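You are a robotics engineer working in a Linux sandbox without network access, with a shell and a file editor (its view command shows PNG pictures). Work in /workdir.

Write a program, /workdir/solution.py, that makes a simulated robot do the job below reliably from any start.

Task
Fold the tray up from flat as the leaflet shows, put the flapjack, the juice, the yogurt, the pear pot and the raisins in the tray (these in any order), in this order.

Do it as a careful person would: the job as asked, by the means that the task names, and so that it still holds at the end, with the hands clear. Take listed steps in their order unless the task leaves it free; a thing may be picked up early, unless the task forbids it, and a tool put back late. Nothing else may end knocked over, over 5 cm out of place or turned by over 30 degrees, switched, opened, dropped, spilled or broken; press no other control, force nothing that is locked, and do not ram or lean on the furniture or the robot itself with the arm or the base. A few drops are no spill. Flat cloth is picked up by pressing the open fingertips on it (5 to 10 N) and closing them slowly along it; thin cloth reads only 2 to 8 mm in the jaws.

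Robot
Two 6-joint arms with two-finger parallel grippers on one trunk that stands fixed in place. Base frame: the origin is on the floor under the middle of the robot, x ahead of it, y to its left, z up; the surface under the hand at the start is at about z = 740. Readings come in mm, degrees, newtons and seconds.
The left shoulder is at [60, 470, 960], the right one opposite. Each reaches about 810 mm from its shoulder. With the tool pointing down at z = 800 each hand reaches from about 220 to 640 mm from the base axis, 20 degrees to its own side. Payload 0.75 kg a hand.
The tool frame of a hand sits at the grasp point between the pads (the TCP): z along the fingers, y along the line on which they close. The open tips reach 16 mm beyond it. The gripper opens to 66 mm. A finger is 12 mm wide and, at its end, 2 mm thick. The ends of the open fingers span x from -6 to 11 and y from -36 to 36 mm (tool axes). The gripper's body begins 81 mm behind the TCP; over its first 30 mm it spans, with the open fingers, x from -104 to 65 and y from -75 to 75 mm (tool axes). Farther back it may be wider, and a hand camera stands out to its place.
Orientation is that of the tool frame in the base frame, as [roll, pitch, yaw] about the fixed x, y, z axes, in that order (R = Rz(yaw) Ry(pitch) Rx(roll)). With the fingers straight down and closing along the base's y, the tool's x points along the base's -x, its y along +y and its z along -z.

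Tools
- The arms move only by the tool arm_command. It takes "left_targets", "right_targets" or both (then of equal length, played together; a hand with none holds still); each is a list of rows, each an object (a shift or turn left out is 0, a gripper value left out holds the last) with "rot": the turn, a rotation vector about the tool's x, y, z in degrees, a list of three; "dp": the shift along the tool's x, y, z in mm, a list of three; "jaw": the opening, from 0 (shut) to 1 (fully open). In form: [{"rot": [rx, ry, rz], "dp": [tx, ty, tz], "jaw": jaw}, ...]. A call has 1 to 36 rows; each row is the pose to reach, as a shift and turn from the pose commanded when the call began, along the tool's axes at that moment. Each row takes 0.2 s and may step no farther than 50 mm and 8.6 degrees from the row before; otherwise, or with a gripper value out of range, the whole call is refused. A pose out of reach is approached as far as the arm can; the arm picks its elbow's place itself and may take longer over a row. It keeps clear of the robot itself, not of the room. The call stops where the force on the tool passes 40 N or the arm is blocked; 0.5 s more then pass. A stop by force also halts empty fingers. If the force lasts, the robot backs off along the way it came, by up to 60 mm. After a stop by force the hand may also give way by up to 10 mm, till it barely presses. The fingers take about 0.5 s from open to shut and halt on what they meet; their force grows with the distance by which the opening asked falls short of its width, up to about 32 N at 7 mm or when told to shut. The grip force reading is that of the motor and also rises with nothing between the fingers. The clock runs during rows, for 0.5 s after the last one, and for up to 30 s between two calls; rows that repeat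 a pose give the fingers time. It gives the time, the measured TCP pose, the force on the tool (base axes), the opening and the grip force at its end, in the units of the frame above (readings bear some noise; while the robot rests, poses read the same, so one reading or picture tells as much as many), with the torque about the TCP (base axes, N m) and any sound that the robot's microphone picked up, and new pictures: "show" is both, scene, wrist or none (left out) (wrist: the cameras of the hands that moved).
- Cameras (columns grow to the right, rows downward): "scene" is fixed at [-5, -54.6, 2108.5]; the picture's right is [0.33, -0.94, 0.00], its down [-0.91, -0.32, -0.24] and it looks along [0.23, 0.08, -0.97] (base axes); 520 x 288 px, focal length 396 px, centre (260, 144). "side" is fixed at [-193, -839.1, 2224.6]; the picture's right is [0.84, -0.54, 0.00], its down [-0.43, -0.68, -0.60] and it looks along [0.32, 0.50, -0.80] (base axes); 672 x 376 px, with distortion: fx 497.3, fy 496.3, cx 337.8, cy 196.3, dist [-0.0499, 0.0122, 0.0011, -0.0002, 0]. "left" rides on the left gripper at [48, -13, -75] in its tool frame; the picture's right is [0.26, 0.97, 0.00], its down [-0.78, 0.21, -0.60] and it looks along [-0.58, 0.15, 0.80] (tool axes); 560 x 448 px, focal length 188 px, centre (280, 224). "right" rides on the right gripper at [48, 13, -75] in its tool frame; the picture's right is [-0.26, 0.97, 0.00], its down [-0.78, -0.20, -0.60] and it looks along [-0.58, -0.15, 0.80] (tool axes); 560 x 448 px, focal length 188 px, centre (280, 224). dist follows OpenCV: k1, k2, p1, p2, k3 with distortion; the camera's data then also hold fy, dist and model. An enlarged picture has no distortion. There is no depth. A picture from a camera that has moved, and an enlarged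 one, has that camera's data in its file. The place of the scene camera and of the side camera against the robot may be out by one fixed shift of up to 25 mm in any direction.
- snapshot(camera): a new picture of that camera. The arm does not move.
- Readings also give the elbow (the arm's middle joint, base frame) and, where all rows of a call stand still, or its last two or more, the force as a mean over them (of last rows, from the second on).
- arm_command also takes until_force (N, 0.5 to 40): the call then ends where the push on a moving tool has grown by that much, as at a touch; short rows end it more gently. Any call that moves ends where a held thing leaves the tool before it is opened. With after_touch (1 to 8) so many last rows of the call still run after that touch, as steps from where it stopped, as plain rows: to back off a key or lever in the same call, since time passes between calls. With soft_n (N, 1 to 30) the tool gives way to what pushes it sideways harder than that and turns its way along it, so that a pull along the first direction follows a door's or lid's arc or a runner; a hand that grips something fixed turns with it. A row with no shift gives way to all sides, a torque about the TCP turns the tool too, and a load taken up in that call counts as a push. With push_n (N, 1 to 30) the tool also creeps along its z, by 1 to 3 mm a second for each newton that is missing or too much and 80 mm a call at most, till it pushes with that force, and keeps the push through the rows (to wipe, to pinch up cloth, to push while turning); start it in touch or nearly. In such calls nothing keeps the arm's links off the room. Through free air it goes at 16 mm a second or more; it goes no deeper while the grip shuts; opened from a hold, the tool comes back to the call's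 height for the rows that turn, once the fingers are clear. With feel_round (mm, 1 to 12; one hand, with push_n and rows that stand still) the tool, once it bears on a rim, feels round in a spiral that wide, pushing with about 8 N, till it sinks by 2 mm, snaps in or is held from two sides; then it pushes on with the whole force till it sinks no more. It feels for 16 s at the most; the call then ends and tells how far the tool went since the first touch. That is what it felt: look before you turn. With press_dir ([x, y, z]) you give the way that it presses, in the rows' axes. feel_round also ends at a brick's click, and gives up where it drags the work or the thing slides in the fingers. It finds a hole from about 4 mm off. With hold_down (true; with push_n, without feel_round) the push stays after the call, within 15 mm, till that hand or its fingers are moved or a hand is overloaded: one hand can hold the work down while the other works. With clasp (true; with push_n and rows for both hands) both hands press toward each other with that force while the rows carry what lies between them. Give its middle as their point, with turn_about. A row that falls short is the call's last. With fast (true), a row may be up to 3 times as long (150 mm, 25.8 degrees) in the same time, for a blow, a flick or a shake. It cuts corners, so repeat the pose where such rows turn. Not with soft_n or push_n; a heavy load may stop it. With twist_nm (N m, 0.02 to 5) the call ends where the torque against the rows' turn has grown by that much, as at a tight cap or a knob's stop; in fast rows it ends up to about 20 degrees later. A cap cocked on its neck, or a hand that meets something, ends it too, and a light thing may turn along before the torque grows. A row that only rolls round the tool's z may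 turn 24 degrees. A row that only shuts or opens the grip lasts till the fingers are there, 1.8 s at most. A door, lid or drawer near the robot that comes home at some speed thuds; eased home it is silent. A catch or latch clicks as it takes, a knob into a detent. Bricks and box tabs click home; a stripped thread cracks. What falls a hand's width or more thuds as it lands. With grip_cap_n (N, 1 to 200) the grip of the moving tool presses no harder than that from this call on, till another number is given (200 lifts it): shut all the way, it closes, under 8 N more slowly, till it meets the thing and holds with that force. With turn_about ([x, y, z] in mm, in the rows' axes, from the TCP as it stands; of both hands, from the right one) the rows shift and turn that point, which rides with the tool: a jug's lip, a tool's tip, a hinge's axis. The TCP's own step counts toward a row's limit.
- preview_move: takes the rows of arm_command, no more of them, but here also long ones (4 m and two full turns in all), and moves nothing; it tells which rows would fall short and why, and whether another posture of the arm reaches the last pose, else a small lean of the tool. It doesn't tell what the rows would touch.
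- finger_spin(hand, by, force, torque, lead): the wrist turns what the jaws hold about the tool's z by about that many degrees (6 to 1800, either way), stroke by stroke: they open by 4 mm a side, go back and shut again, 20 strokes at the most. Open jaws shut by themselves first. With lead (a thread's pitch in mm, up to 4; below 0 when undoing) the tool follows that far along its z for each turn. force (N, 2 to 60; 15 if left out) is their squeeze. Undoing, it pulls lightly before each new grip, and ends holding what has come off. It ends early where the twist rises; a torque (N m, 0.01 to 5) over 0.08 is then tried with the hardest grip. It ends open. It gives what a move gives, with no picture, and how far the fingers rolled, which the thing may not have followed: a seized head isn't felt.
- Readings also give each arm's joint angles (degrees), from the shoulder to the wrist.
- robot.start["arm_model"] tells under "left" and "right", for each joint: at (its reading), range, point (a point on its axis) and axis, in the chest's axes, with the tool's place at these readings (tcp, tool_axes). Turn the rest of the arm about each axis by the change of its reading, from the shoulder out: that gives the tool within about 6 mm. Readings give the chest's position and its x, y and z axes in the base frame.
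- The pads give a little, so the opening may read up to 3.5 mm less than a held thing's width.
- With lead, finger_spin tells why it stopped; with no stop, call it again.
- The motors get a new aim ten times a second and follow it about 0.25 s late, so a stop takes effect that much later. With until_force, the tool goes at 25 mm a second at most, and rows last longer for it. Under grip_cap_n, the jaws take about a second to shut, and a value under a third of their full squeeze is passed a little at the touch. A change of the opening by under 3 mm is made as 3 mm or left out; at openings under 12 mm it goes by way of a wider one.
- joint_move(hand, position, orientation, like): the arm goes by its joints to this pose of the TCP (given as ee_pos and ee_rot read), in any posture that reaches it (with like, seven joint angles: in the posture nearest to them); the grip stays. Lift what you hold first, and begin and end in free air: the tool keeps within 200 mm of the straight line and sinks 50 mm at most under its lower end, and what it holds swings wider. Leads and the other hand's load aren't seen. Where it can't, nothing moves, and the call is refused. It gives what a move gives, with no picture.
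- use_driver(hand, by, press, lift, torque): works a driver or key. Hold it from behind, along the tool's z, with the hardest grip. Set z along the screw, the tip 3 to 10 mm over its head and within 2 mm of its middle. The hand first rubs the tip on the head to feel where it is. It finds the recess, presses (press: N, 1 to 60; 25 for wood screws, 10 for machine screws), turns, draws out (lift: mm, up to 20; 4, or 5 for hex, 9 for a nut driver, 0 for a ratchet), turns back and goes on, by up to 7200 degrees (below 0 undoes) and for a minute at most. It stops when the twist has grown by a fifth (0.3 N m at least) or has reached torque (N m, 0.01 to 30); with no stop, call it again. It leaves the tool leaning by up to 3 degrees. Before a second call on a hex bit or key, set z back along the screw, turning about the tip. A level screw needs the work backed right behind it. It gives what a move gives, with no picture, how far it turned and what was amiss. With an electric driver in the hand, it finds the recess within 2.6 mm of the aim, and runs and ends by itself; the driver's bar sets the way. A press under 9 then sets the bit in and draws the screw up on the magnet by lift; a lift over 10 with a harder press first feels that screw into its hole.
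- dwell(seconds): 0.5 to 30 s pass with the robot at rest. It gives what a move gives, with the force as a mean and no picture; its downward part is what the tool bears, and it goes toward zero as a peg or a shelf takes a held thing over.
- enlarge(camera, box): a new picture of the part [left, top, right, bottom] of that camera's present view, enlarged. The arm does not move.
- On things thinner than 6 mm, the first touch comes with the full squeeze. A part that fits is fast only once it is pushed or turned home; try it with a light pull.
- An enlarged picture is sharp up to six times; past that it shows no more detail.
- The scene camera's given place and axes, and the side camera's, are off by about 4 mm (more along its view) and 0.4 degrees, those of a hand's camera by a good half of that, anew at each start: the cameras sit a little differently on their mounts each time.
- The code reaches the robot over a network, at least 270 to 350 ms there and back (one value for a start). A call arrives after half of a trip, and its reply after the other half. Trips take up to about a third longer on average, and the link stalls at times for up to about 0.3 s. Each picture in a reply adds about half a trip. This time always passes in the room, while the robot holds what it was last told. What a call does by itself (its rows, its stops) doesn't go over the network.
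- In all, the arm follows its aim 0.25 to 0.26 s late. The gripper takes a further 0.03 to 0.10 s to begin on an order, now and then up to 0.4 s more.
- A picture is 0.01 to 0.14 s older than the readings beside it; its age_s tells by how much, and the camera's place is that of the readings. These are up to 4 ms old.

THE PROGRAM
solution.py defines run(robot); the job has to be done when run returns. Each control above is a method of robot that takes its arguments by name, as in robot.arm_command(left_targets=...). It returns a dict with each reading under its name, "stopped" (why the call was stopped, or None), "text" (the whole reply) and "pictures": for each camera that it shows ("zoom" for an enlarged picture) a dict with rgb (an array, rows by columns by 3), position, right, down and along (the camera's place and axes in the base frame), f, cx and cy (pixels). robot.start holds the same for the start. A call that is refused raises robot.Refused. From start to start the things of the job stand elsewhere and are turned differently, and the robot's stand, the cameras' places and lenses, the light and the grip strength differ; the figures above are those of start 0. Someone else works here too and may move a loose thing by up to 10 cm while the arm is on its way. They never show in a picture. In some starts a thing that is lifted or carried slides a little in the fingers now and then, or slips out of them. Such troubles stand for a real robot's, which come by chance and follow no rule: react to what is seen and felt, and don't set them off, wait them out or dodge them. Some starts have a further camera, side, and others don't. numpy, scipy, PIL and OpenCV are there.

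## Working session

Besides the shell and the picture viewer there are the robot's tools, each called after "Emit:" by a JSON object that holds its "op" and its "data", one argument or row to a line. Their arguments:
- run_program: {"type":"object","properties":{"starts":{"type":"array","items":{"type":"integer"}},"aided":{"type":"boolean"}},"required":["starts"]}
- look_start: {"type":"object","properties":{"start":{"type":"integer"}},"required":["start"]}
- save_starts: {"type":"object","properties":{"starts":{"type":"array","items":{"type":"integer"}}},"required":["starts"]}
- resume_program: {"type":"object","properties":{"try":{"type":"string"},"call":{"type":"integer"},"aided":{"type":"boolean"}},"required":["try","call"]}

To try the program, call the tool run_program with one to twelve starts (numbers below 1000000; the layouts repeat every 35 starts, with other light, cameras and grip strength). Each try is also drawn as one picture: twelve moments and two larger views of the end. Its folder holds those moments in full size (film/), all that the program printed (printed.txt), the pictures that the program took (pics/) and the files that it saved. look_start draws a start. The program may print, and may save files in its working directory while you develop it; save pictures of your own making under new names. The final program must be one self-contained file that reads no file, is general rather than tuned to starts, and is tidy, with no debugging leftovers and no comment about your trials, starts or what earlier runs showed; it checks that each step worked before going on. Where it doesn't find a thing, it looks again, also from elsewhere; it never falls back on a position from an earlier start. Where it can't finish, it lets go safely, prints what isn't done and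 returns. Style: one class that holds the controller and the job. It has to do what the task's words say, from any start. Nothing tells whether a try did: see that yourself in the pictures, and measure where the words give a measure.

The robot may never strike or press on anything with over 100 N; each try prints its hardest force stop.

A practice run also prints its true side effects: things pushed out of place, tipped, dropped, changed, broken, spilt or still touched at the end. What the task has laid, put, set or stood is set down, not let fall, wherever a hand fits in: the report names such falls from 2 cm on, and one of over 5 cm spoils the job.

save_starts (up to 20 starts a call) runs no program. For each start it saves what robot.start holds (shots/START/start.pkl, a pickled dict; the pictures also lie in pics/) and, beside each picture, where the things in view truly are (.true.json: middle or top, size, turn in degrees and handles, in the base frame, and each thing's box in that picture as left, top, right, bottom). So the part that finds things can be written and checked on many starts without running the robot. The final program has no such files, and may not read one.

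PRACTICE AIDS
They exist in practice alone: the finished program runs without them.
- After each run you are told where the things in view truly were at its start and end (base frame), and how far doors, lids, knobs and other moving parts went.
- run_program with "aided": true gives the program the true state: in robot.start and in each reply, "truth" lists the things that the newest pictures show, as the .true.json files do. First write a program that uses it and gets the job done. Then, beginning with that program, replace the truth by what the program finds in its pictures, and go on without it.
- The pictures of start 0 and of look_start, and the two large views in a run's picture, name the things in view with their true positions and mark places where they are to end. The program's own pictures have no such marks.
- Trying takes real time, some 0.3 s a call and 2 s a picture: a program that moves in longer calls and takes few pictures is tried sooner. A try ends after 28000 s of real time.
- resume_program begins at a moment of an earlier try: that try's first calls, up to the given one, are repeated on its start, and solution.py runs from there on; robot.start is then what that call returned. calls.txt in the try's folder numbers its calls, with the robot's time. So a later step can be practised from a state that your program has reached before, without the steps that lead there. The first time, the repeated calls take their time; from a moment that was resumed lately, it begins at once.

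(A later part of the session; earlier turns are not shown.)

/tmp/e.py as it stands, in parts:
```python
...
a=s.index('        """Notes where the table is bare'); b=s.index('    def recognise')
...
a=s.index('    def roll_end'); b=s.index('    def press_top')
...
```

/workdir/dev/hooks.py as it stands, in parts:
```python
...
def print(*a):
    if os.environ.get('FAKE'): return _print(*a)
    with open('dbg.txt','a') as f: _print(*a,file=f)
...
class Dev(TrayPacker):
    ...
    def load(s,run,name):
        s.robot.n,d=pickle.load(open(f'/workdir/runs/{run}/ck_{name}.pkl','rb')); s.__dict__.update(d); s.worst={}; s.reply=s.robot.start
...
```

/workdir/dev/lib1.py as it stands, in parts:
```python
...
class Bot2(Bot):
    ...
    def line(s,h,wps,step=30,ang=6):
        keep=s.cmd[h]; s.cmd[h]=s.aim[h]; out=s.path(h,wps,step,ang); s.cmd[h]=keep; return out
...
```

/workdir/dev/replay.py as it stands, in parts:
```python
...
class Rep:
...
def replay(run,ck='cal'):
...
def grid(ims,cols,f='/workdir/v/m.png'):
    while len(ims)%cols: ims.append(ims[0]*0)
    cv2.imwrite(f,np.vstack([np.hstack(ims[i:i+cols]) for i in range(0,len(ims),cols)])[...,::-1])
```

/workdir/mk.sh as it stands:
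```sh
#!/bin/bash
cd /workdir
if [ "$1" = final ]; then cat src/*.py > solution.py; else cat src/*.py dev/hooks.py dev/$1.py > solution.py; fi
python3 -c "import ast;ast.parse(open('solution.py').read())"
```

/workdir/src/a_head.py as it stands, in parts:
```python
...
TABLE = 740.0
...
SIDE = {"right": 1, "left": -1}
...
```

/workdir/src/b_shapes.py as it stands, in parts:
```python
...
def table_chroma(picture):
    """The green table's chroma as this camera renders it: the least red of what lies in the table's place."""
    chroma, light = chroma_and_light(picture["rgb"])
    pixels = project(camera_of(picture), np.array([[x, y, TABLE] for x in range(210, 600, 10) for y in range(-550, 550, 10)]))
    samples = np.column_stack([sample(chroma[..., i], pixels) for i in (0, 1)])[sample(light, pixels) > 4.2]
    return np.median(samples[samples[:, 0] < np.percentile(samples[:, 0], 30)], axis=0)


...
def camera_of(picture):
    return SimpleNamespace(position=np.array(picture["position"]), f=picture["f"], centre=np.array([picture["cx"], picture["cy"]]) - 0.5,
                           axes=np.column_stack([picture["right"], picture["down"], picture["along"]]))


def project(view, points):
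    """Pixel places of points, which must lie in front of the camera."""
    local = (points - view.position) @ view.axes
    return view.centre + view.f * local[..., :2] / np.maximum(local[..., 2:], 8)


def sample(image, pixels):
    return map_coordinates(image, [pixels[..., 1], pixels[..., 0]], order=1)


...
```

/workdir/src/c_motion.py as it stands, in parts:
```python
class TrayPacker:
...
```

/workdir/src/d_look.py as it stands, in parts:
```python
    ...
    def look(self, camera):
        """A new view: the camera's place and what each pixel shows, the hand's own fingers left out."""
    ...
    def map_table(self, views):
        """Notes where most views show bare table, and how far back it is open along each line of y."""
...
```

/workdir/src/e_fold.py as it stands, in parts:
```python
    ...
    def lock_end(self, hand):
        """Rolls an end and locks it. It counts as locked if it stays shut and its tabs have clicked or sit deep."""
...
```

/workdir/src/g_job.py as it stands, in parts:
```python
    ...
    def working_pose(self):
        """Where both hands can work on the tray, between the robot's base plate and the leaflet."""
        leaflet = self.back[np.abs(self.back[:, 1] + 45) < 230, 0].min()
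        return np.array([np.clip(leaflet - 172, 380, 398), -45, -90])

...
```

```bash
cd /workdir && cat dev/m1.py; cat dev/plansweep.py; cat dev/fake.py; sed -n 1,25p src/g_job.py; ls runs | tail -30; cat dev/k3.py
```

```text
exec(open('/workdir/dev/replay.py').read())
out={}
cells = np.dstack([*np.meshgrid(np.arange(0, 900, 5), np.arange(-800, 800, 5)), np.full((320, 180), TABLE)])
for f in sorted(glob.glob('runs/05[4-9]_*/ck_survey.pkl')):
    run=f.split('/')[1]; st,log=pickle.load(open(f'runs/{run}/log.pkl','rb')); r=Rep(); r.start=st; N,d=pickle.load(open(f,'rb'))
    j=TrayPacker.__new__(TrayPacker); j.robot=r; j.__dict__.update(d); j.chroma={c:table_chroma(p) for c,p in st['pictures'].items()}
    S=[];O=[]
    for n,k,kw,rep in log:
        if n<=N and k=='snapshot' and kw['camera'] in SIDE:
            r.cur=rep; j.arms[kw['camera']].jaw=66; v=j.look(kw['camera']); front=(cells - v.position) @ v.axes[:, 2] > 50; uv=project(v,cells)
            S.append((sample(v.masks['table'],uv)>.7)*front); O.append((sample(v.open,uv)>.7)*front)
    out[run]=(np.array(S),np.array(O)); del log
pickle.dump(out,open('data/maps.pkl','wb'))
ims=[]
for run,(S,O) in out.items():
    r=S.sum(0)/np.maximum(O.sum(0),1); im=cv2.applyColorMap(np.uint8(r*255),cv2.COLORMAP_JET); im[S.sum(0)==0]=255; im[O.sum(0)==0]=128
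    im=cv2.resize(im.transpose(1,0,2)[::-1,::-1],(400,225),interpolation=0); cv2.putText(im,run,(5,220),0,.5,(0,0,0)); cv2.rectangle(im,(0,0),(399,224),(0,0,0)); ims.append(im)
cv2.imwrite('v/a.png',np.vstack([np.hstack(ims[:4]),np.hstack(ims[4:8])]))
exec(open('/workdir/dev/replay.py').read())
import json,builtins
P=builtins.print
def print(*a): pass
class Sim(TrayPacker):
    def carry(s,name,spots):
        t=time.time()
        try: pl=s.plan(name,spots)
        except Setback: s.log.append(f'{name[:2]}:FAIL'); raise
        g=pl.grasp; f=s.foods[name]; R=s.route(name,g,pl.middle,pl.spin)[-1][1]; f.position,f.R=pl.middle,R@g.R.T
        s.log.append(f"{name[:2]}:{g.hand[0]}{g.kind[2]}{'*' if g.opening<min(66,g.width+24) else ''}{'<' if np.linalg.norm(g.place[:2])>9 else ''}/{pl.cost:.0f}"); s.slow=max(s.slow,time.time()-t)
    def drag(s,hand,way,R,force): s.log.append('T' if force==9 else 'S')
    def find_blank(s,h): pass
    def use(s,h): pass
def layout(n):
    T={}
    for f in glob.glob(f'/workdir/shots/{n}/pics/*.true.json'):
        d=json.load(open(f)); d=d if isinstance(d,list) else d.get('things',d)
        for t in d: T[t['name']]=t
    return T
for n in map(int,sys.argv[2:]) if sys.argv[2:] else range(35):
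    rng=np.random.default_rng(n+100*int(sys.argv[1])); T=layout(n); r=Rep(); r.Refused=KeyError; r.start=pickle.load(open(f'/workdir/shots/{n}/start.pkl','rb')); j=Sim(r); j.log=[]; j.slow=0
    for h in SIDE: j.arms[h].offsets=rng.uniform(-1,1,6)*[2,1.5,1.8,4.5,4,4.5]
    j.tray=SimpleNamespace(folds={},locked=set()); j.set_tray([*T['tray']['centre'][:2],T['tray']['yaw']])
    j.foods={k:SimpleNamespace(position=np.array(T[k]['centre'])-[3,0,0],R=about_z(T[k].get('yaw',0))) for k in FOODS}
    j.back=np.c_[np.full(160,790),np.arange(-800,800,10)]
    j.bare=np.array([[x,y,TABLE] for x in range(240,700,20) for y in range(-600,600,20) if all(np.hypot(*(f.position[:2]-[x,y]))>70 for f in j.foods.values())])
    try:
        j.place_blank(); j.log.append('|'); j.tray.folds={('wall',1):90}; j.tray.locked=set(SIDE)
        for k in FOODS:
            with j.attempt(): j.carry(k,j.tray_spots(k))
    except Setback as e: j.log.append(str(e))
    P(n,' '.join(j.log),round(j.slow),flush=True)
import os,sys; os.environ['FAKE']='1'
import numpy as np, pickle
sys.path.insert(0,'/workdir'); os.chdir('/tmp')
import solution as S
from scipy.spatial.transform import Rotation
class Fake:
    class Refused(Exception): pass
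    def __init__(s):
        s.start=pickle.load(open('/workdir/shots/31/start.pkl','rb')); s.st=dict(s.start); s.st['text']=''
        s.T=[dict(name='tray',centre=[float(os.environ.get('X',395)),float(os.environ.get('Y',-45)),741],yaw=float(os.environ.get('A',-90)),tilt=0)]; s.start['truth']=s.T; s.t=0
    def put(s,h,p,R): s.st[h+'_ee_pos']=list(p); s.st[h+'_ee_rot']=list(Rotation.from_matrix(R).as_euler('xyz',degrees=True))
    def joint_move(s,hand,position,orientation,like): s.put(hand,position,Rotation.from_euler('xyz',orientation,degrees=True).as_matrix()); s.cmd=getattr(s,'cmd',{}); s.cmd[hand]=(np.array(position),Rotation.from_euler('xyz',orientation,degrees=True).as_matrix()); s.t+=3; return dict(s.st)
    def arm_command(s,**kw):
        for h in('left','right'):
            if h+'_targets' in kw:
                r=kw[h+'_targets'][-1]; p,R=s.cmd[h]; s.cmd[h]=(p+R@r['dp'],R@S.turn(r['rot'])); s.put(h,*s.cmd[h]); n=len(kw[h+'_targets'])
        s.t+=.2*n+.9; return dict(s.st)
    def dwell(s,seconds): s.t+=seconds; return dict(s.st)
    def snapshot(s,camera): return dict(truth=s.T,pictures=s.start['pictures'],text='')
    def enlarge(s,**k): return {}
S.Dev.quiet=True; f=Fake(); S.run(f); print('time',f.t)

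    # ---------------------------------------------------------------- the job

    def working_pose(self):
        """Where both hands can work on the tray, between the robot's base plate and the leaflet."""
        leaflet = self.back[np.abs(self.back[:, 1] + 45) < 230, 0].min()
        return np.array([np.clip(leaflet - 172, 380, 398), -45, -90])

    def work_room(self, pose):
        return [block(*corners, np.r_[pose[:2], TABLE], about_z(pose[2])) for corners in WORK_ROOM]

    def find_blank(self, hand):
        """Measures the flat blank's pose anew."""
        blank = tray_shape({})
        for variant in (0, 1, 1):
            view = self.look_at(hand, self.tray.centre, 330, variant)
            rough, _ = search(view, "tray", blank, self.tray.centre[:2], 160, self.tray.yaw + np.arange(-60, 61, 3), 5)
            pose, _, quality = fit("tray", lambda x: [(view, placed(blank, *x))], rough, np.array([20, 20, 5]), (14, 8, 4, 3))
            if quality > 0.5:
                return self.set_tray(pose)
        raise Setback("the flat tray is not where it was")

    def blank_moves(self, pose):
        """Ways to bring the blank nearer to the pose: a cost, the hand, the poses passed, the fingertips' place and force.

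052_start15
052_start23
052_start3
053_start15
054_start15
054_start23
054_start3
055_start13
055_start30
055_start32
056_start13
057_start13
058_start13
059_start18
059_start30
059_start32
059_start7
060_start7
061_start7
062_start7
063_start7
064_start7
065_start7
066_start7
067_start7
068_start7
069_start7
070_start7
071_start7
072_start7
def roll(self,hand,notes=True):
    def inner_tip(x, z, lean=50, opening=54):
        R = self.stance(hand, lean, 0, -90)
        return goal(self.spot(hand, x + opening / 2 * cos(lean), 0, z - opening / 2 * sin(lean)), R, opening)
    self.steer(hand)
    self.move(hand, inner_tip(205, 125), inner_tip(195, 62), free=True)
    self.move(hand, inner_tip(155, 60), inner_tip(134, 72), inner_tip(114, 77), step=15)
    self.squeeze(hand, *(inner_tip(*p) for p in [(99,79),(83,72),(76,56,40,54),(73,42,28,50),(74,30,14,44),(81,19,4,36),(88,11,0,30)]), step=5, angle=3); self.note('low',hand)
def gap(self): return cKDTree(_body('left',*self.arms['left'].aim,self.arms['left'].jaw)).query(_body('right',*self.arms['right'].aim,self.arms['right'].jaw))[0].min()
def press_in(self,hand):
    other=OTHER[hand]
    self.squeeze(hand, goal(self.spot(hand, 107, 0, 14), jaw=20), goal(self.spot(hand, 107, -10, 16), self.stance(hand, 0, -38, -90))); self.note('lean',hand)
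    self.squeeze(hand, goal(self.spot(hand, 109.8, -10, 16), jaw=0), goal(), goal(), goal(), goal(push=-8*UP), grip_cap_n=8); self.note('pinch',hand)
    R=self.stance(other, 31, 0, 180); top=self.spot(hand, abs(self.from_tray(self.tip(hand))[0]) - 1, 54, 58); D=self.way(hand,0.35,0.2,-0.92)
    self.move(other, goal(push=np.zeros(3)), goal(self.aimed(other)+85*UP), goal(self.spot(hand, -30, 52, 92), R), goal(top+32*UP),goal(top+22*UP), free=True); self.note('over',other)
    self.move(other, goal(top+12*UP), free=True); self.note('over',other)
    self.move(other, goal(top+6*UP), free=True); self.note('over',other)
    self.move(other, goal(top), goal(push=12*D), goal(), step=3); self.note('press',other); self.note('press',hand); print(gap(self))
    self.move(other, goal(top-3*UP,push=29*D), goal(), goal(), goal()); self.note('press',other); self.note('press',hand); self.view('side',half=160)
    self.grip(hand,14); self.note('open',hand)
    self.grip(hand,0,10); self.note('shut',hand)
    self.move(other, goal(push=np.zeros(3)), goal(self.aimed(other)+20*UP), goal(self.spot(hand, -30, 52, 90)))
    self.grip(hand,30); self.note('open',hand)
def exp(j):
    j.load('059_start7','369'); hand='left'; self=j; j.full=True
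    roll(j,hand); press_in(j,hand); print(j.worst)
```

```bash
cd /workdir && cat dev/replay.py; cat > dev/m2.py <<'EOF'
exec(open('/workdir/dev/replay.py').read())
ims=[]
for f in sorted(glob.glob('runs/05[4-9]_*/ck_survey.pkl')):
    run=f.split('/')[1]; st,log=pickle.load(open(f'runs/{run}/log.pkl','rb')); r=Rep(); r.start=st; N,d=pickle.load(open(f,'rb'))
    j=TrayPacker.__new__(TrayPacker); j.robot=r; j.__dict__.update(d); j.chroma={c:table_chroma(p) for c,p in st['pictures'].items()}
    V=[]
    for n,k,kw,rep in log:
        if n<=N and k=='snapshot' and kw['camera'] in SIDE:
            r.cur=rep; j.arms[kw['camera']].jaw=66; V.append(j.look(kw['camera']))
    j.map_table(V); print(run,len(V),'bare',len(j.bare),j.bare[:,:2].min(0),j.bare[:,:2].max(0),'back',j.back[np.abs(j.back[:,1]+45)<230,0].min(),j.working_pose())
    im=np.full((225,400,3),255,np.uint8)
    for p in j.bare: cv2.circle(im,(int(200-p[1]/4),int(225-p[0]/4)),2,(0,160,0),-1)
    for p in j.back: cv2.circle(im,(int(200-p[1]/4),int(225-p[0]/4)),1,(0,0,255),-1)
    for fd in j.foods.values(): cv2.circle(im,(int(200-fd.position[1]/4),int(225-fd.position[0]/4)),5,(255,0,0),-1)
    cv2.putText(im,run,(5,220),0,.5,(0,0,0)); cv2.rectangle(im,(0,0),(399,224),(0,0,0)); ims.append(im); del log
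ims+=[ims[0]*0]*(-len(ims)%3)
cv2.imwrite('v/a.png',np.vstack([np.hstack(ims[i:i+3]) for i in range(0,len(ims),3)]))
EOF
python3 dev/m2.py
```

```text
import sys,glob,pickle,time
exec(''.join(open(f).read() for f in sorted(glob.glob('/workdir/src/*.py'))).replace('self.setup()','pass'))
np.set_printoptions(precision=1, suppress=True, linewidth=200, legacy="1.25")
class Rep:
    def snapshot(s,camera): return s.cur
def replay(run,ck='cal'):
    st,log=pickle.load(open(f'/workdir/runs/{run}/log.pkl','rb')); r=Rep(); r.start=st
    n,d=pickle.load(open(f'/workdir/runs/{run}/ck_{ck}.pkl','rb'))
    j=TrayPacker.__new__(TrayPacker); j.robot=r; j.__dict__.update(d); j.chroma={c:table_chroma(p) for c,p in st['pictures'].items()} if 'scene' in st.get('pictures',{}) else j.chroma; V=[]; T={}
    for n,k,kw,rep in log:
        T.update({t['name']:t for t in rep.get('truth',[])})
        if k=='snapshot' and kw['camera'] in SIDE:
            r.cur=rep; h=kw['camera']; j.arms[h].jaw=rep.get(h+'_grip_width',66); v=j.look(h); v.n=n; v.rgb=rep['pictures'][h]['rgb']; v.truth={t['name']:t for t in rep.get('truth',[])}; V.append(v)
    return j,V,T
def draw(v,parts,col=(255,255,0),im=None,k=2):
    if im is None: im=cv2.resize(v.rgb,None,fx=k,fy=k,interpolation=cv2.INTER_CUBIC)
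    for p in parts: cv2.polylines(im,[cv2.convexHull((((np.clip(project(v,p),-1e4,1e4)+.5)*k-.5)*16).astype(np.int32))],1,col,1,16,4)
    return im
def grid(ims,cols,f='/workdir/v/m.png'):
    while len(ims)%cols: ims.append(ims[0]*0)
    cv2.imwrite(f,np.vstack([np.hstack(ims[i:i+cols]) for i in range(0,len(ims),cols)])[...,::-1])
054_start15 20 bare 759 [ 180. -800.] [820. 560.] back 590.0 [398. -45. -90.]
054_start23 20 bare 759 [ 240. -800.] [840. 540.] back 635.0 [398. -45. -90.]
054_start3 20 bare 703 [ 300. -800.] [880. 540.] back 725.0 [398. -45. -90.]
055_start13 20 bare 555 [ 320. -640.] [880. 660.] back 715.0 [398. -45. -90.]
059_start18 20 bare 733 [ 200. -800.] [880. 580.] back 630.0 [398. -45. -90.]
059_start30 20 bare 785 [ 200. -800.] [820. 540.] back 635.0 [398. -45. -90.]
059_start32 20 bare 807 [ 180. -800.] [780. 520.] back 580.0 [398. -45. -90.]
059_start7 23 bare 902 [ 220. -800.] [880. 540.] back 620.0 [398. -45. -90.]
```

View /workdir/v/a.png

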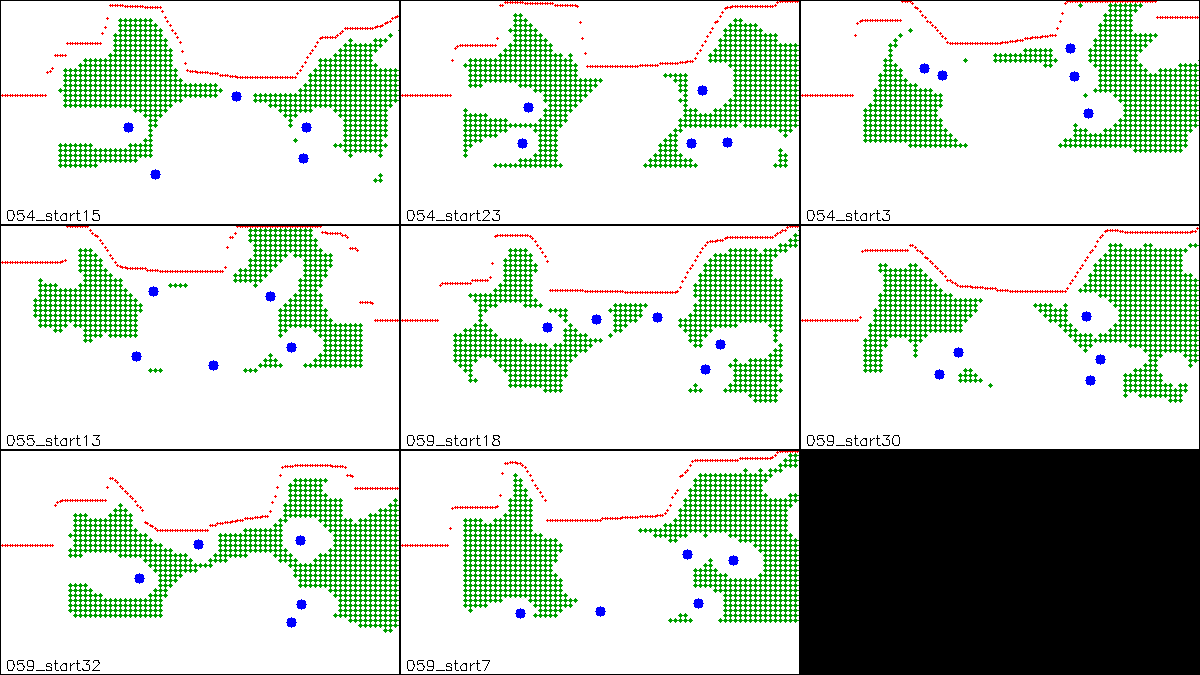

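```bash
cd /workdir && cat > /tmp/o.py <<'EOF'
exec(open('/workdir/dev/replay.py').read())
ims=[]
for n in (15,23,3,18,30,32):
    st=pickle.load(open(f'/workdir/shots/{n}/start.pkl','rb')); pic=st['pictures']['scene']; cam=camera_of(pic)
    cells=np.dstack([*np.meshgrid(np.arange(1100,0,-4),np.arange(1000,-1000,-4),indexing='ij'),np.full((275,500),TABLE)])
    uv=project(cam,cells); im=np.dstack([sample(pic['rgb'][...,i],uv) for i in range(3)]).copy()
    for y in (-800,-600,600,800): cv2.line(im,(int((1000-y)/4),0),(int((1000-y)/4),275),(255,0,0),1)
    cv2.line(im,(0,225),(500,225),(255,0,0),1)
    ims.append(im)
grid(ims,2,'/workdir/v/a.png')
EOF
python3 /tmp/o.py
```

```text
(no output)
```

View /workdir/v/a.png

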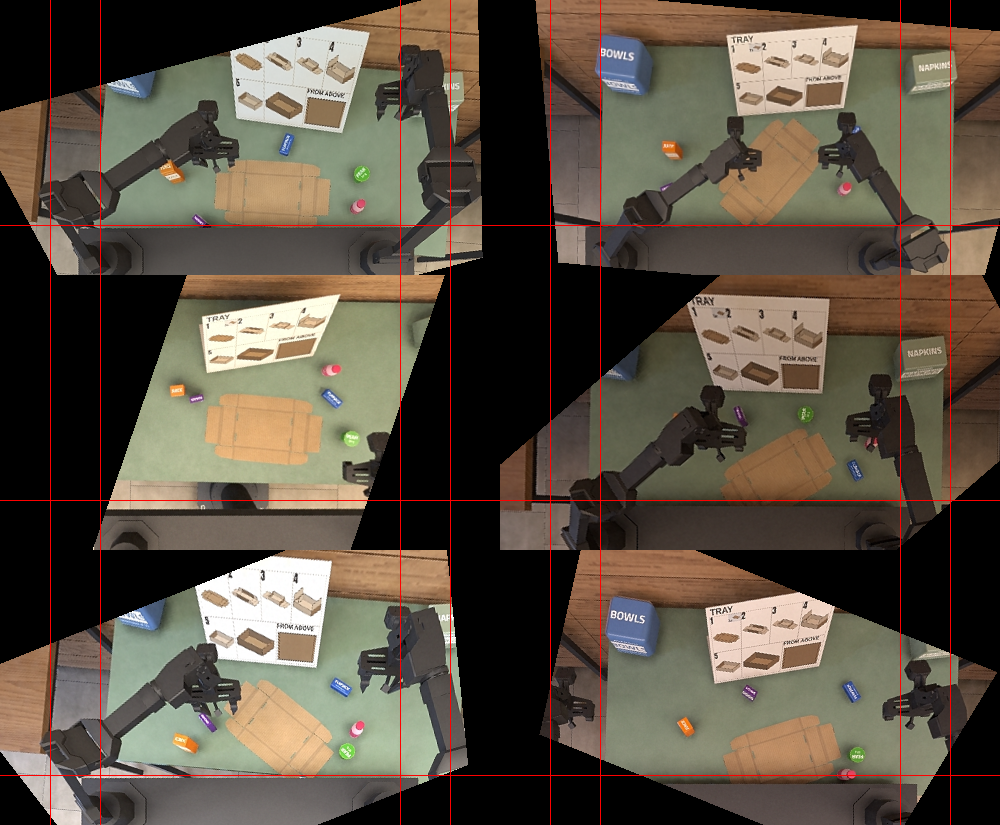

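```bash
cd /workdir && cat > dev/k4.py <<'EOF'
def exp(j):
    j.load('059_start7','369'); j.clicks=0; j.full=True
    print(j.tray)
    j.lock_end('left'); print(j.tray.locked,j.clicks); print(j.worst)
EOF
./mk.sh k4; (python3 dev/plansweep.py 5 > /tmp/ps.txt 2>&1 &)
```

```text
(no output)
```

Emit:
{"op": "resume_program", "data": {
  "try": "059_start7",
  "call": 369,
  "aided": true
}}

```text
start 7: the program ran to its end; ended at 891 s after 52 calls; force stops 0; side effects: togo is still touched; picture: runs/073_start7/film.png
truly, at the start (base frame, mm): tray middle [423.0, -91.0, 741.0], turned 72.0 degrees; flapjack middle [472.0, -526.0, 751.0], turned -112.0 degrees; tray inside top [419.0, -90.0, 743.0], turned 72.0 degrees; juice middle [259.0, 2.0, 792.0], turned 63.0 degrees; yogurt middle [494.0, -342.0, 783.0], turned 45.0 degrees; pear pot middle [297.0, -388.0, 764.0], turned -168.0 degrees; raisins middle [246.0, 323.0, 776.0], turned 156.0 degrees; tray left inner wall middle [362.0, -281.0, 741.0], turned to 0.0 degrees (shut 90.0, open 0.0); tray left wall top middle [371.0, -253.0, 741.0], turned to 0.0 degrees (shut 90.0, open 0.0); tray back wall middle [324.0, -60.0, 741.0], turned to 0.0 degrees (shut 90.0, open 0.0); tray left front ear middle [476.0, -260.0, 741.0], turned to 0.0 degrees (shut 90.0, open 0.0); tray left outer wall middle [380.0, -225.0, 741.0], turned to 0.0 degrees (shut 90.0, open 0.0); tray right back ear middle [370.0, 77.0, 741.0], turned to 0.0 degrees (shut 90.0, open 0.0); tray right outer wall middle [465.0, 42.0, 741.0], turned to 0.0 degrees (shut 90.0, open 0.0); tray left back ear middle [282.0, -198.0, 741.0], turned to 0.0 degrees (shut 90.0, open 0.0); tray right wall top middle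 [474.0, 70.0, 741.0], turned to 0.0 degrees (shut 90.0, open 0.0)
truly, at the end (base frame, mm): tray middle [402.0, -39.0, 741.0], turned 92.0 degrees; flapjack middle [472.0, -526.0, 751.0], turned -112.0 degrees; tray inside top [398.0, -40.0, 743.0], turned 92.0 degrees; juice middle [359.0, 383.0, 792.0], turned 63.0 degrees; yogurt middle [339.0, -516.0, 783.0], turned 46.0 degrees; pear pot middle [297.0, -388.0, 764.0], turned -168.0 degrees; raisins middle [246.0, 323.0, 776.0], turned 156.0 degrees; tray right wall top middle [398.0, 71.0, 794.0], turned to 93.2 degrees (shut 90.0, open 0.0); tray right inner wall middle [399.0, 67.0, 768.0], turned to 86.1 degrees (shut 90.0, open 0.0); tray right outer wall middle [398.0, 74.0, 768.0], turned to 89.5 degrees (shut 90.0, open 0.0); tray front wall middle [479.0, -37.0, 768.0], turned to 87.9 degrees (shut 90.0, open 0.0); tray left front ear middle [449.0, -155.0, 768.0], turned to 77.6 degrees (shut 90.0, open 0.0); tray right back ear middle [356.0, 69.0, 767.0], turned to 89.6 degrees (shut 90.0, open 0.0); tray back wall middle [325.0, -42.0, 768.0], turned to 89.1 degrees (shut 90.0, open 0.0); tray left back ear middle [362.0, -158.0, 767.0], turned to 78.2 degrees (shut 90.0, open 0.0); tray right front ear middle [441.0, 72.0, 768.0], turned to 89.6 degrees (shut 90.0, open 0.0)
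truly, parts that move: tray left inner wall turns from 90 (shut) to 0 (open) degrees: 0 at the start, 0 to 0 on the way, -0 at the end; tray left wall top turns from 90 (shut) to 0 (open) degrees: 0 at the start, 0 to 0.2 on the way, 0.2 at the end; tray back wall turns from 90 (shut) to 0 (open) degrees: 0 at the start, 0 to 91.7 on the way, 89.1 at the end; tray left front ear turns from 90 (shut) to 0 (open) degrees: 0 at the start, 0 to 77.6 on the way, 77.6 at the end; tray left outer wall turns from 90 (shut) to 0 (open) degrees: 0 at the start, 0 to 0.1 on the way, 0 at the end; tray right back ear turns from 90 (shut) to 0 (open) degrees: 0 at the start, 0 to 90 on the way, 89.6 at the end; tray right outer wall turns from 90 (shut) to 0 (open) degrees: 0 at the start, 0 to 90.5 on the way, 89.5 at the end; tray left back ear turns from 90 (shut) to 0 (open) degrees: 0 at the start, 0 to 78.3 on the way, 78.2 at the end
```

```bash
cd /workdir && cat runs/073_start7/dbg.txt | cut -c1-260; cat /tmp/ps.txt
```

```text
namespace(centre=array([398.2, -39.1, 740. ]), yaw=-89.11856704868867, folds={('wall', 1): 85.07959796524688, ('ear', 'right', 1): 83.49830133762548, ('wall', -1): 83.63616267887951, ('ear', 'right', -1): 84.69074222619876, ('outer', 'right'): -0.3619813490489
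372 square    l tip [72.5 73.5 32.1] err [ 2.5 -4.5 -9.9] F [-3.1  8.6  4. ] w 65.9 bw=84 fw=92 lbe=78 lfe=78 rbe=83 rfe=89 riw=69 row=50 ('|', 403, -33, 741, 92)
376 square    l tip [ 69.2 -78.9  43.4] err [-0.8 -0.9  1.4] F [ 4.8 -8.7 -3.7] w 65.9 bw=92 fw=86 lbe=78 lfe=78 rbe=89 rfe=84 riw=69 row=50 ('|', 403, -33, 741, 92)
383 low       l tip [102.7  -2.7   9.3] err [-0.3 -2.7 -1.7] F [ 4.3 -4.5  2.2] w 30.1 bw=92 fw=85 lbe=78 lfe=78 rbe=90 rfe=89 riw=108 row=88 rwt=47 ('|', 404, -33, 741, 91)
385 pinched   l tip [110.7  -1.5   7.5] err [ 0.9 -1.5 -4.5] F [-9.5  6.4 -1.4] w 8.3 bw=92 fw=85 lbe=78 lfe=78 rbe=90 rfe=90 riw=122 row=90 rwt=58 ('|', 404, -34, 741, 91)
388 floor     l tip [110.7  -1.2   7.1] err [ 0.9 -1.2  3.1] F [ 3.6 -4.5 24.9] w 8.3 bw=92 fw=85 lbe=78 lfe=78 rbe=90 rfe=90 riw=119 row=90 rwt=60 ('|', 404, -34, 741, 91)
398 top       r tip [-116.8   57.4   57.3] err [-1.3  2.4  2.3] F [ 8.8 -7.3 24.9] w 24.0 bw=89 fw=85 lbe=78 lfe=78 rbe=90 rfe=90 riw=109 row=90 rwt=71 ('|', 408, -54, 742, 92)
   !! 399 heard: click, click
401 helped    l tip [116.9 -11.4  11. ] err [ 7.1 -0.4 -7. ] F [-1.8  1.6  0.8] w 9.0 bw=89 fw=88 lbe=78 lfe=78 rbe=90 rfe=90 riw=86 row=90 rwt=95 ('|', 408, -54, 742, 92)
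INSPECT left 417 [395.3 -45.6 -89.1] 0.75 [90 85 89 85 89 90 90] [402.0, -39.0] 92.0 [88 ? 89 ? 90 93 86] t 876.3
420 pressed   l tip [110.1  -1.5  56.3] err [ 1.1 -1.5 -0.7] F [-6.   6.7 27.5] w 65.6 bw=89 fw=88 lbe=78 lfe=78 rbe=90 rfe=90 riw=86 row=90 rwt=93 ('|', 402, -39, 741, 92)
HEIGHT 49.20571866266221 2
{'left'} 2
{('square_wall', 'left'): array([65.7, 66. , 71.3, 12.1, 31.7, 17.9]), ('rise', 'left'): array([ 76.4, 109.3, 111.6,  36.1,  43.6, 139.3]), ('roll_end', 'left'): array([121.4,  32.7, 161.5,  36. ,  40.1, 137.5]), ('squeeze', 'left'): array([32. , 42.3, 90.5, 2
0 ju:l0/8 yo:r0/8 ra:l0/9 pe:r0/8 fl:r-20/45 T S | fl:r0/25 pe:r20/19 ra:l10/10 yo:r0/3 ju:l0/2 4
1 ju:l0/12 pe:r0/7 fl:r0/4 yo:r-30/38 T S | fl:r0/25 pe:r-10/19 ra:l10/8 yo:r0/16 ju:l0/5 1
2 ju:l0/10 yo:r0/11 ra:l-20/66 fl:r0/8 fl:r0/4 T S | fl:r0/23 pe:r-10/20 ra:l-10/9 yo:r0/4 ju:l0/8 11
3 ra:l0/29 pe:r0/7 fl:r0/23 T S | fl:r0/29 pe:r-20/19 ra:l-10/10 yo:r30/31 ju:l-10/21 1
4 ju:l0/8 pe:r0/9 fl:r0/9 S | fl:r0/24 pe:r-10/18 ra:l-10/13 yo:r0/4 ju:l0/6 0
5 ju:l0/8 yo:r0/15 ra:l0/7 pe:r0/13 fl:r0/6 T S | fl:r0/21 pe:r-20/23 ra:l-10/11 yo:r0/6 ju:l0/6 1
6 ju:l0/6 pe:r0/7 fl:r-10/25 T S | fl:r0/25 pe:r-20/19 ra:l-10/10 yo:r30/28 ju:l0/2 0
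7 ju:l0/30 yo:r0/13 T S | fl:r0/27 pe:r-20/18 ra:l10/14 yo:r0/7 ju:l0/6 0
8 ju:l0/12 yo:r-10/23 ra:l0/8 pe:r0/12 T S | fl:r0/28 pe:r-10/15 ra:l10/9 yo:r0/3 ju:l0/7 0
9 ju:l0/13 yo:r0/7 ra:l0/10 pe:r0/4 fl:r0/7 fl:r0/4 T S | fl:r0/22 pe:r-10/12 ra:l-10/11 yo:r0/8 ju:l0/7 0
10 ju:l0/12 ra:l0/9 pe:r0/4 pe:r0/2 T S | fl:r0/26 pe:r20/15 ra:l10/14 yo:r10/8 ju:l0/6 0
11 ju:l0/14 yo:r0/6 ra:l0/11 fl:r0/7 T S | fl:r0/24 pe:r-20/18 ra:l10/15 yo:r0/2 ju:l0/5 0
12 ju:l0/7 yo:r-30/51 pe:r0/12 fl:r0/18 S | fl:r0/26 pe:r-20/18 ra:l-10/10 yo:r0/7 ju:l0/6 0
13 ju:l0/11 yo:r10/19 ra:l-30/33 pe:r0/27 fl:r0/8 S | fl:r0/23 pe:r-20/20 ra:l-10/10 yo:r0/11 ju:l0/7 0
14 ju:l0/11 yo:r0/9 ra:l0/10 pe:r0/13 pe:r0/5 T S | fl:r0/27 pe:r-10/21 ra:l-10/15 yo:r0/5 ju:l0/8 0
15 ju:l0/10 ra:l-50*/84 pe:r0/4 fl:r0/20 S | fl:r0/24 pe:r-20/15 ra:l-10/15 yo:r0/6 ju:l0/4 0
16 ju:l0/8 yo:r-30/40 ra:l-10/52 pe:r0/7 fl:r-10/31 T S | fl:r0/30 pe:r10/17 ra:l10/14 yo:r0/6 ju:l0/4 3
17 ju:l0/12 yo:r0/5 ra:l-40/55 pe:r0/8 T S | fl:r0/27 pe:r-20/23 ra:l-10/14 yo:r0/4 ju:l0/6 1
18 ju:l0/14 ra:l30/64 pe:r0/13 fl:r0/5 pe:r0/5 T S | fl:r-10/27 pe:r-30/19 ra:l-10/15 yo:r0/2 ju:l0/7 0
19 ju:l0/9 yo:r-20/36 ra:l0/23 fl:r0/6 S | fl:r0/24 pe:r20/18 ra:l10/12 yo:r0/5 ju:l0/5 0
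20 ju:l0/8 yo:r0/10 ra:l0/8 fl:r-30/38 T S | fl:r0/23 pe:r20/18 ra:l-10/9 yo:r0/9 ju:l0/3 0
21 ju:l0/10 ra:l0/7 pe:r0/7 fl:r-20/36 T S | fl:r0/24 pe:r-20/17 ra:l10/10 yo:r0/8 ju:l0/4 1
22 ju:l0/8 yo:r-10/26 ra:r-20/45 S | fl:r0/27 pe:r20/18 ra:r0/26 yo:r0/39 ju:l-10/31 1
23 ju:l0/10 yo:r0/10 ra:l0/8 fl:r0/5 T S | fl:r0/21 pe:r-20/19 ra:l10/9 yo:r0/7 ju:l0/3 0
24 ju:l0/12 yo:r0/12 ra:l0/23 yo:r0/2 pe:r0/4 S | fl:r0/27 pe:r-10/16 ra:l10/10 yo:r0/11 ju:l0/10 0
25 ju:l0/16 ra:l0/11 pe:r0/3 fl:r0/24 T S | fl:r0/29 pe:r-10/15 ra:l10/13 yo:r0/9 ju:l0/3 0
26 yo:r0/13 ra:l0/9 fl:r0/5 ju:l0/8 T S | fl:r0/26 pe:r20/26 ra:l10/12 yo:r0/11 ju:l0/4 1
27 ju:l0/26 ra:l0/11 pe:r0/4 yo:r0/8 pe:r0/5 T S | fl:r0/28 pe:r-10/21 ra:l10/10 yo:r0/14 ju:l0/3 1
28 ju:l0/15 ra:l0/12 fl:r0/4 T S | fl:r0/26 pe:r-20/16 ra:l-10/11 yo:r0/8 ju:l0/9 0
29 pe:r0/9 fl:r0/7 T S | fl:r0/24 pe:r-10/18 ra:l10/9 yo:r30/42 ju:l-10/16 0
30 ju:l0/11 yo:r0/6 ra:l0/18 fl:r0/7 pe:r0/11 S T S | fl:r0/28 pe:r-10/20 ra:l-10/12 yo:r0/3 ju:l0/5 0
31 ju:l0/8 ra:l0/10 pe:r0/12 fl:r0/4 | fl:r0/26 pe:r-20/18 ra:l-20/16 yo:r0/8 ju:l0/7 0
32 ju:l0/12 ra:l-30/66 yo:r-20/47 pe:r0/5 T S | fl:r0/24 pe:r-10/15 ra:l-10/11 yo:r0/9 ju:l0/8 2
33 ju:l0/10 yo:r0/11 ra:l0/10 pe:r-10/33 fl:r0/13 ra:l0/8 T S | fl:r0/26 pe:r-20/18 ra:l-10/11 yo:r0/9 ju:l0/5 0
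34 ju:l0/8 yo:r0/9 ra:l0/14 pe:r0/19 fl:r0/8 T S | fl:r0/23 pe:r-10/17 ra:l10/8 yo:r0/10 ju:l0/5 0
```

```bash
cd /workdir && ./mk.sh all; cat sum.sh last.sh; df -h /workdir | tail -1
```

```text
#!/bin/bash
date; W=170 /workdir/last.sh "SETBACK|STEP|HEIGHT|END|MOVED|BLANK|!!|Not done${1:+|$1}" | sed -E "s/; the commanded.*//; s/[()',]//g" | awk '/^STEP/{printf "%s:%s%s ",$2,substr($3,1,1),$4; next}{print}'
#!/bin/bash
cd /workdir; n=$(ls runs | tail -1 | cut -d_ -f1); for d in runs/${n}_*; do echo "--- $d"; cut -c1-${W:-190} $d/dbg.txt | grep -E "${1:-.}"; done
/dev/vda        252G  4.4G   77G   6% /
```

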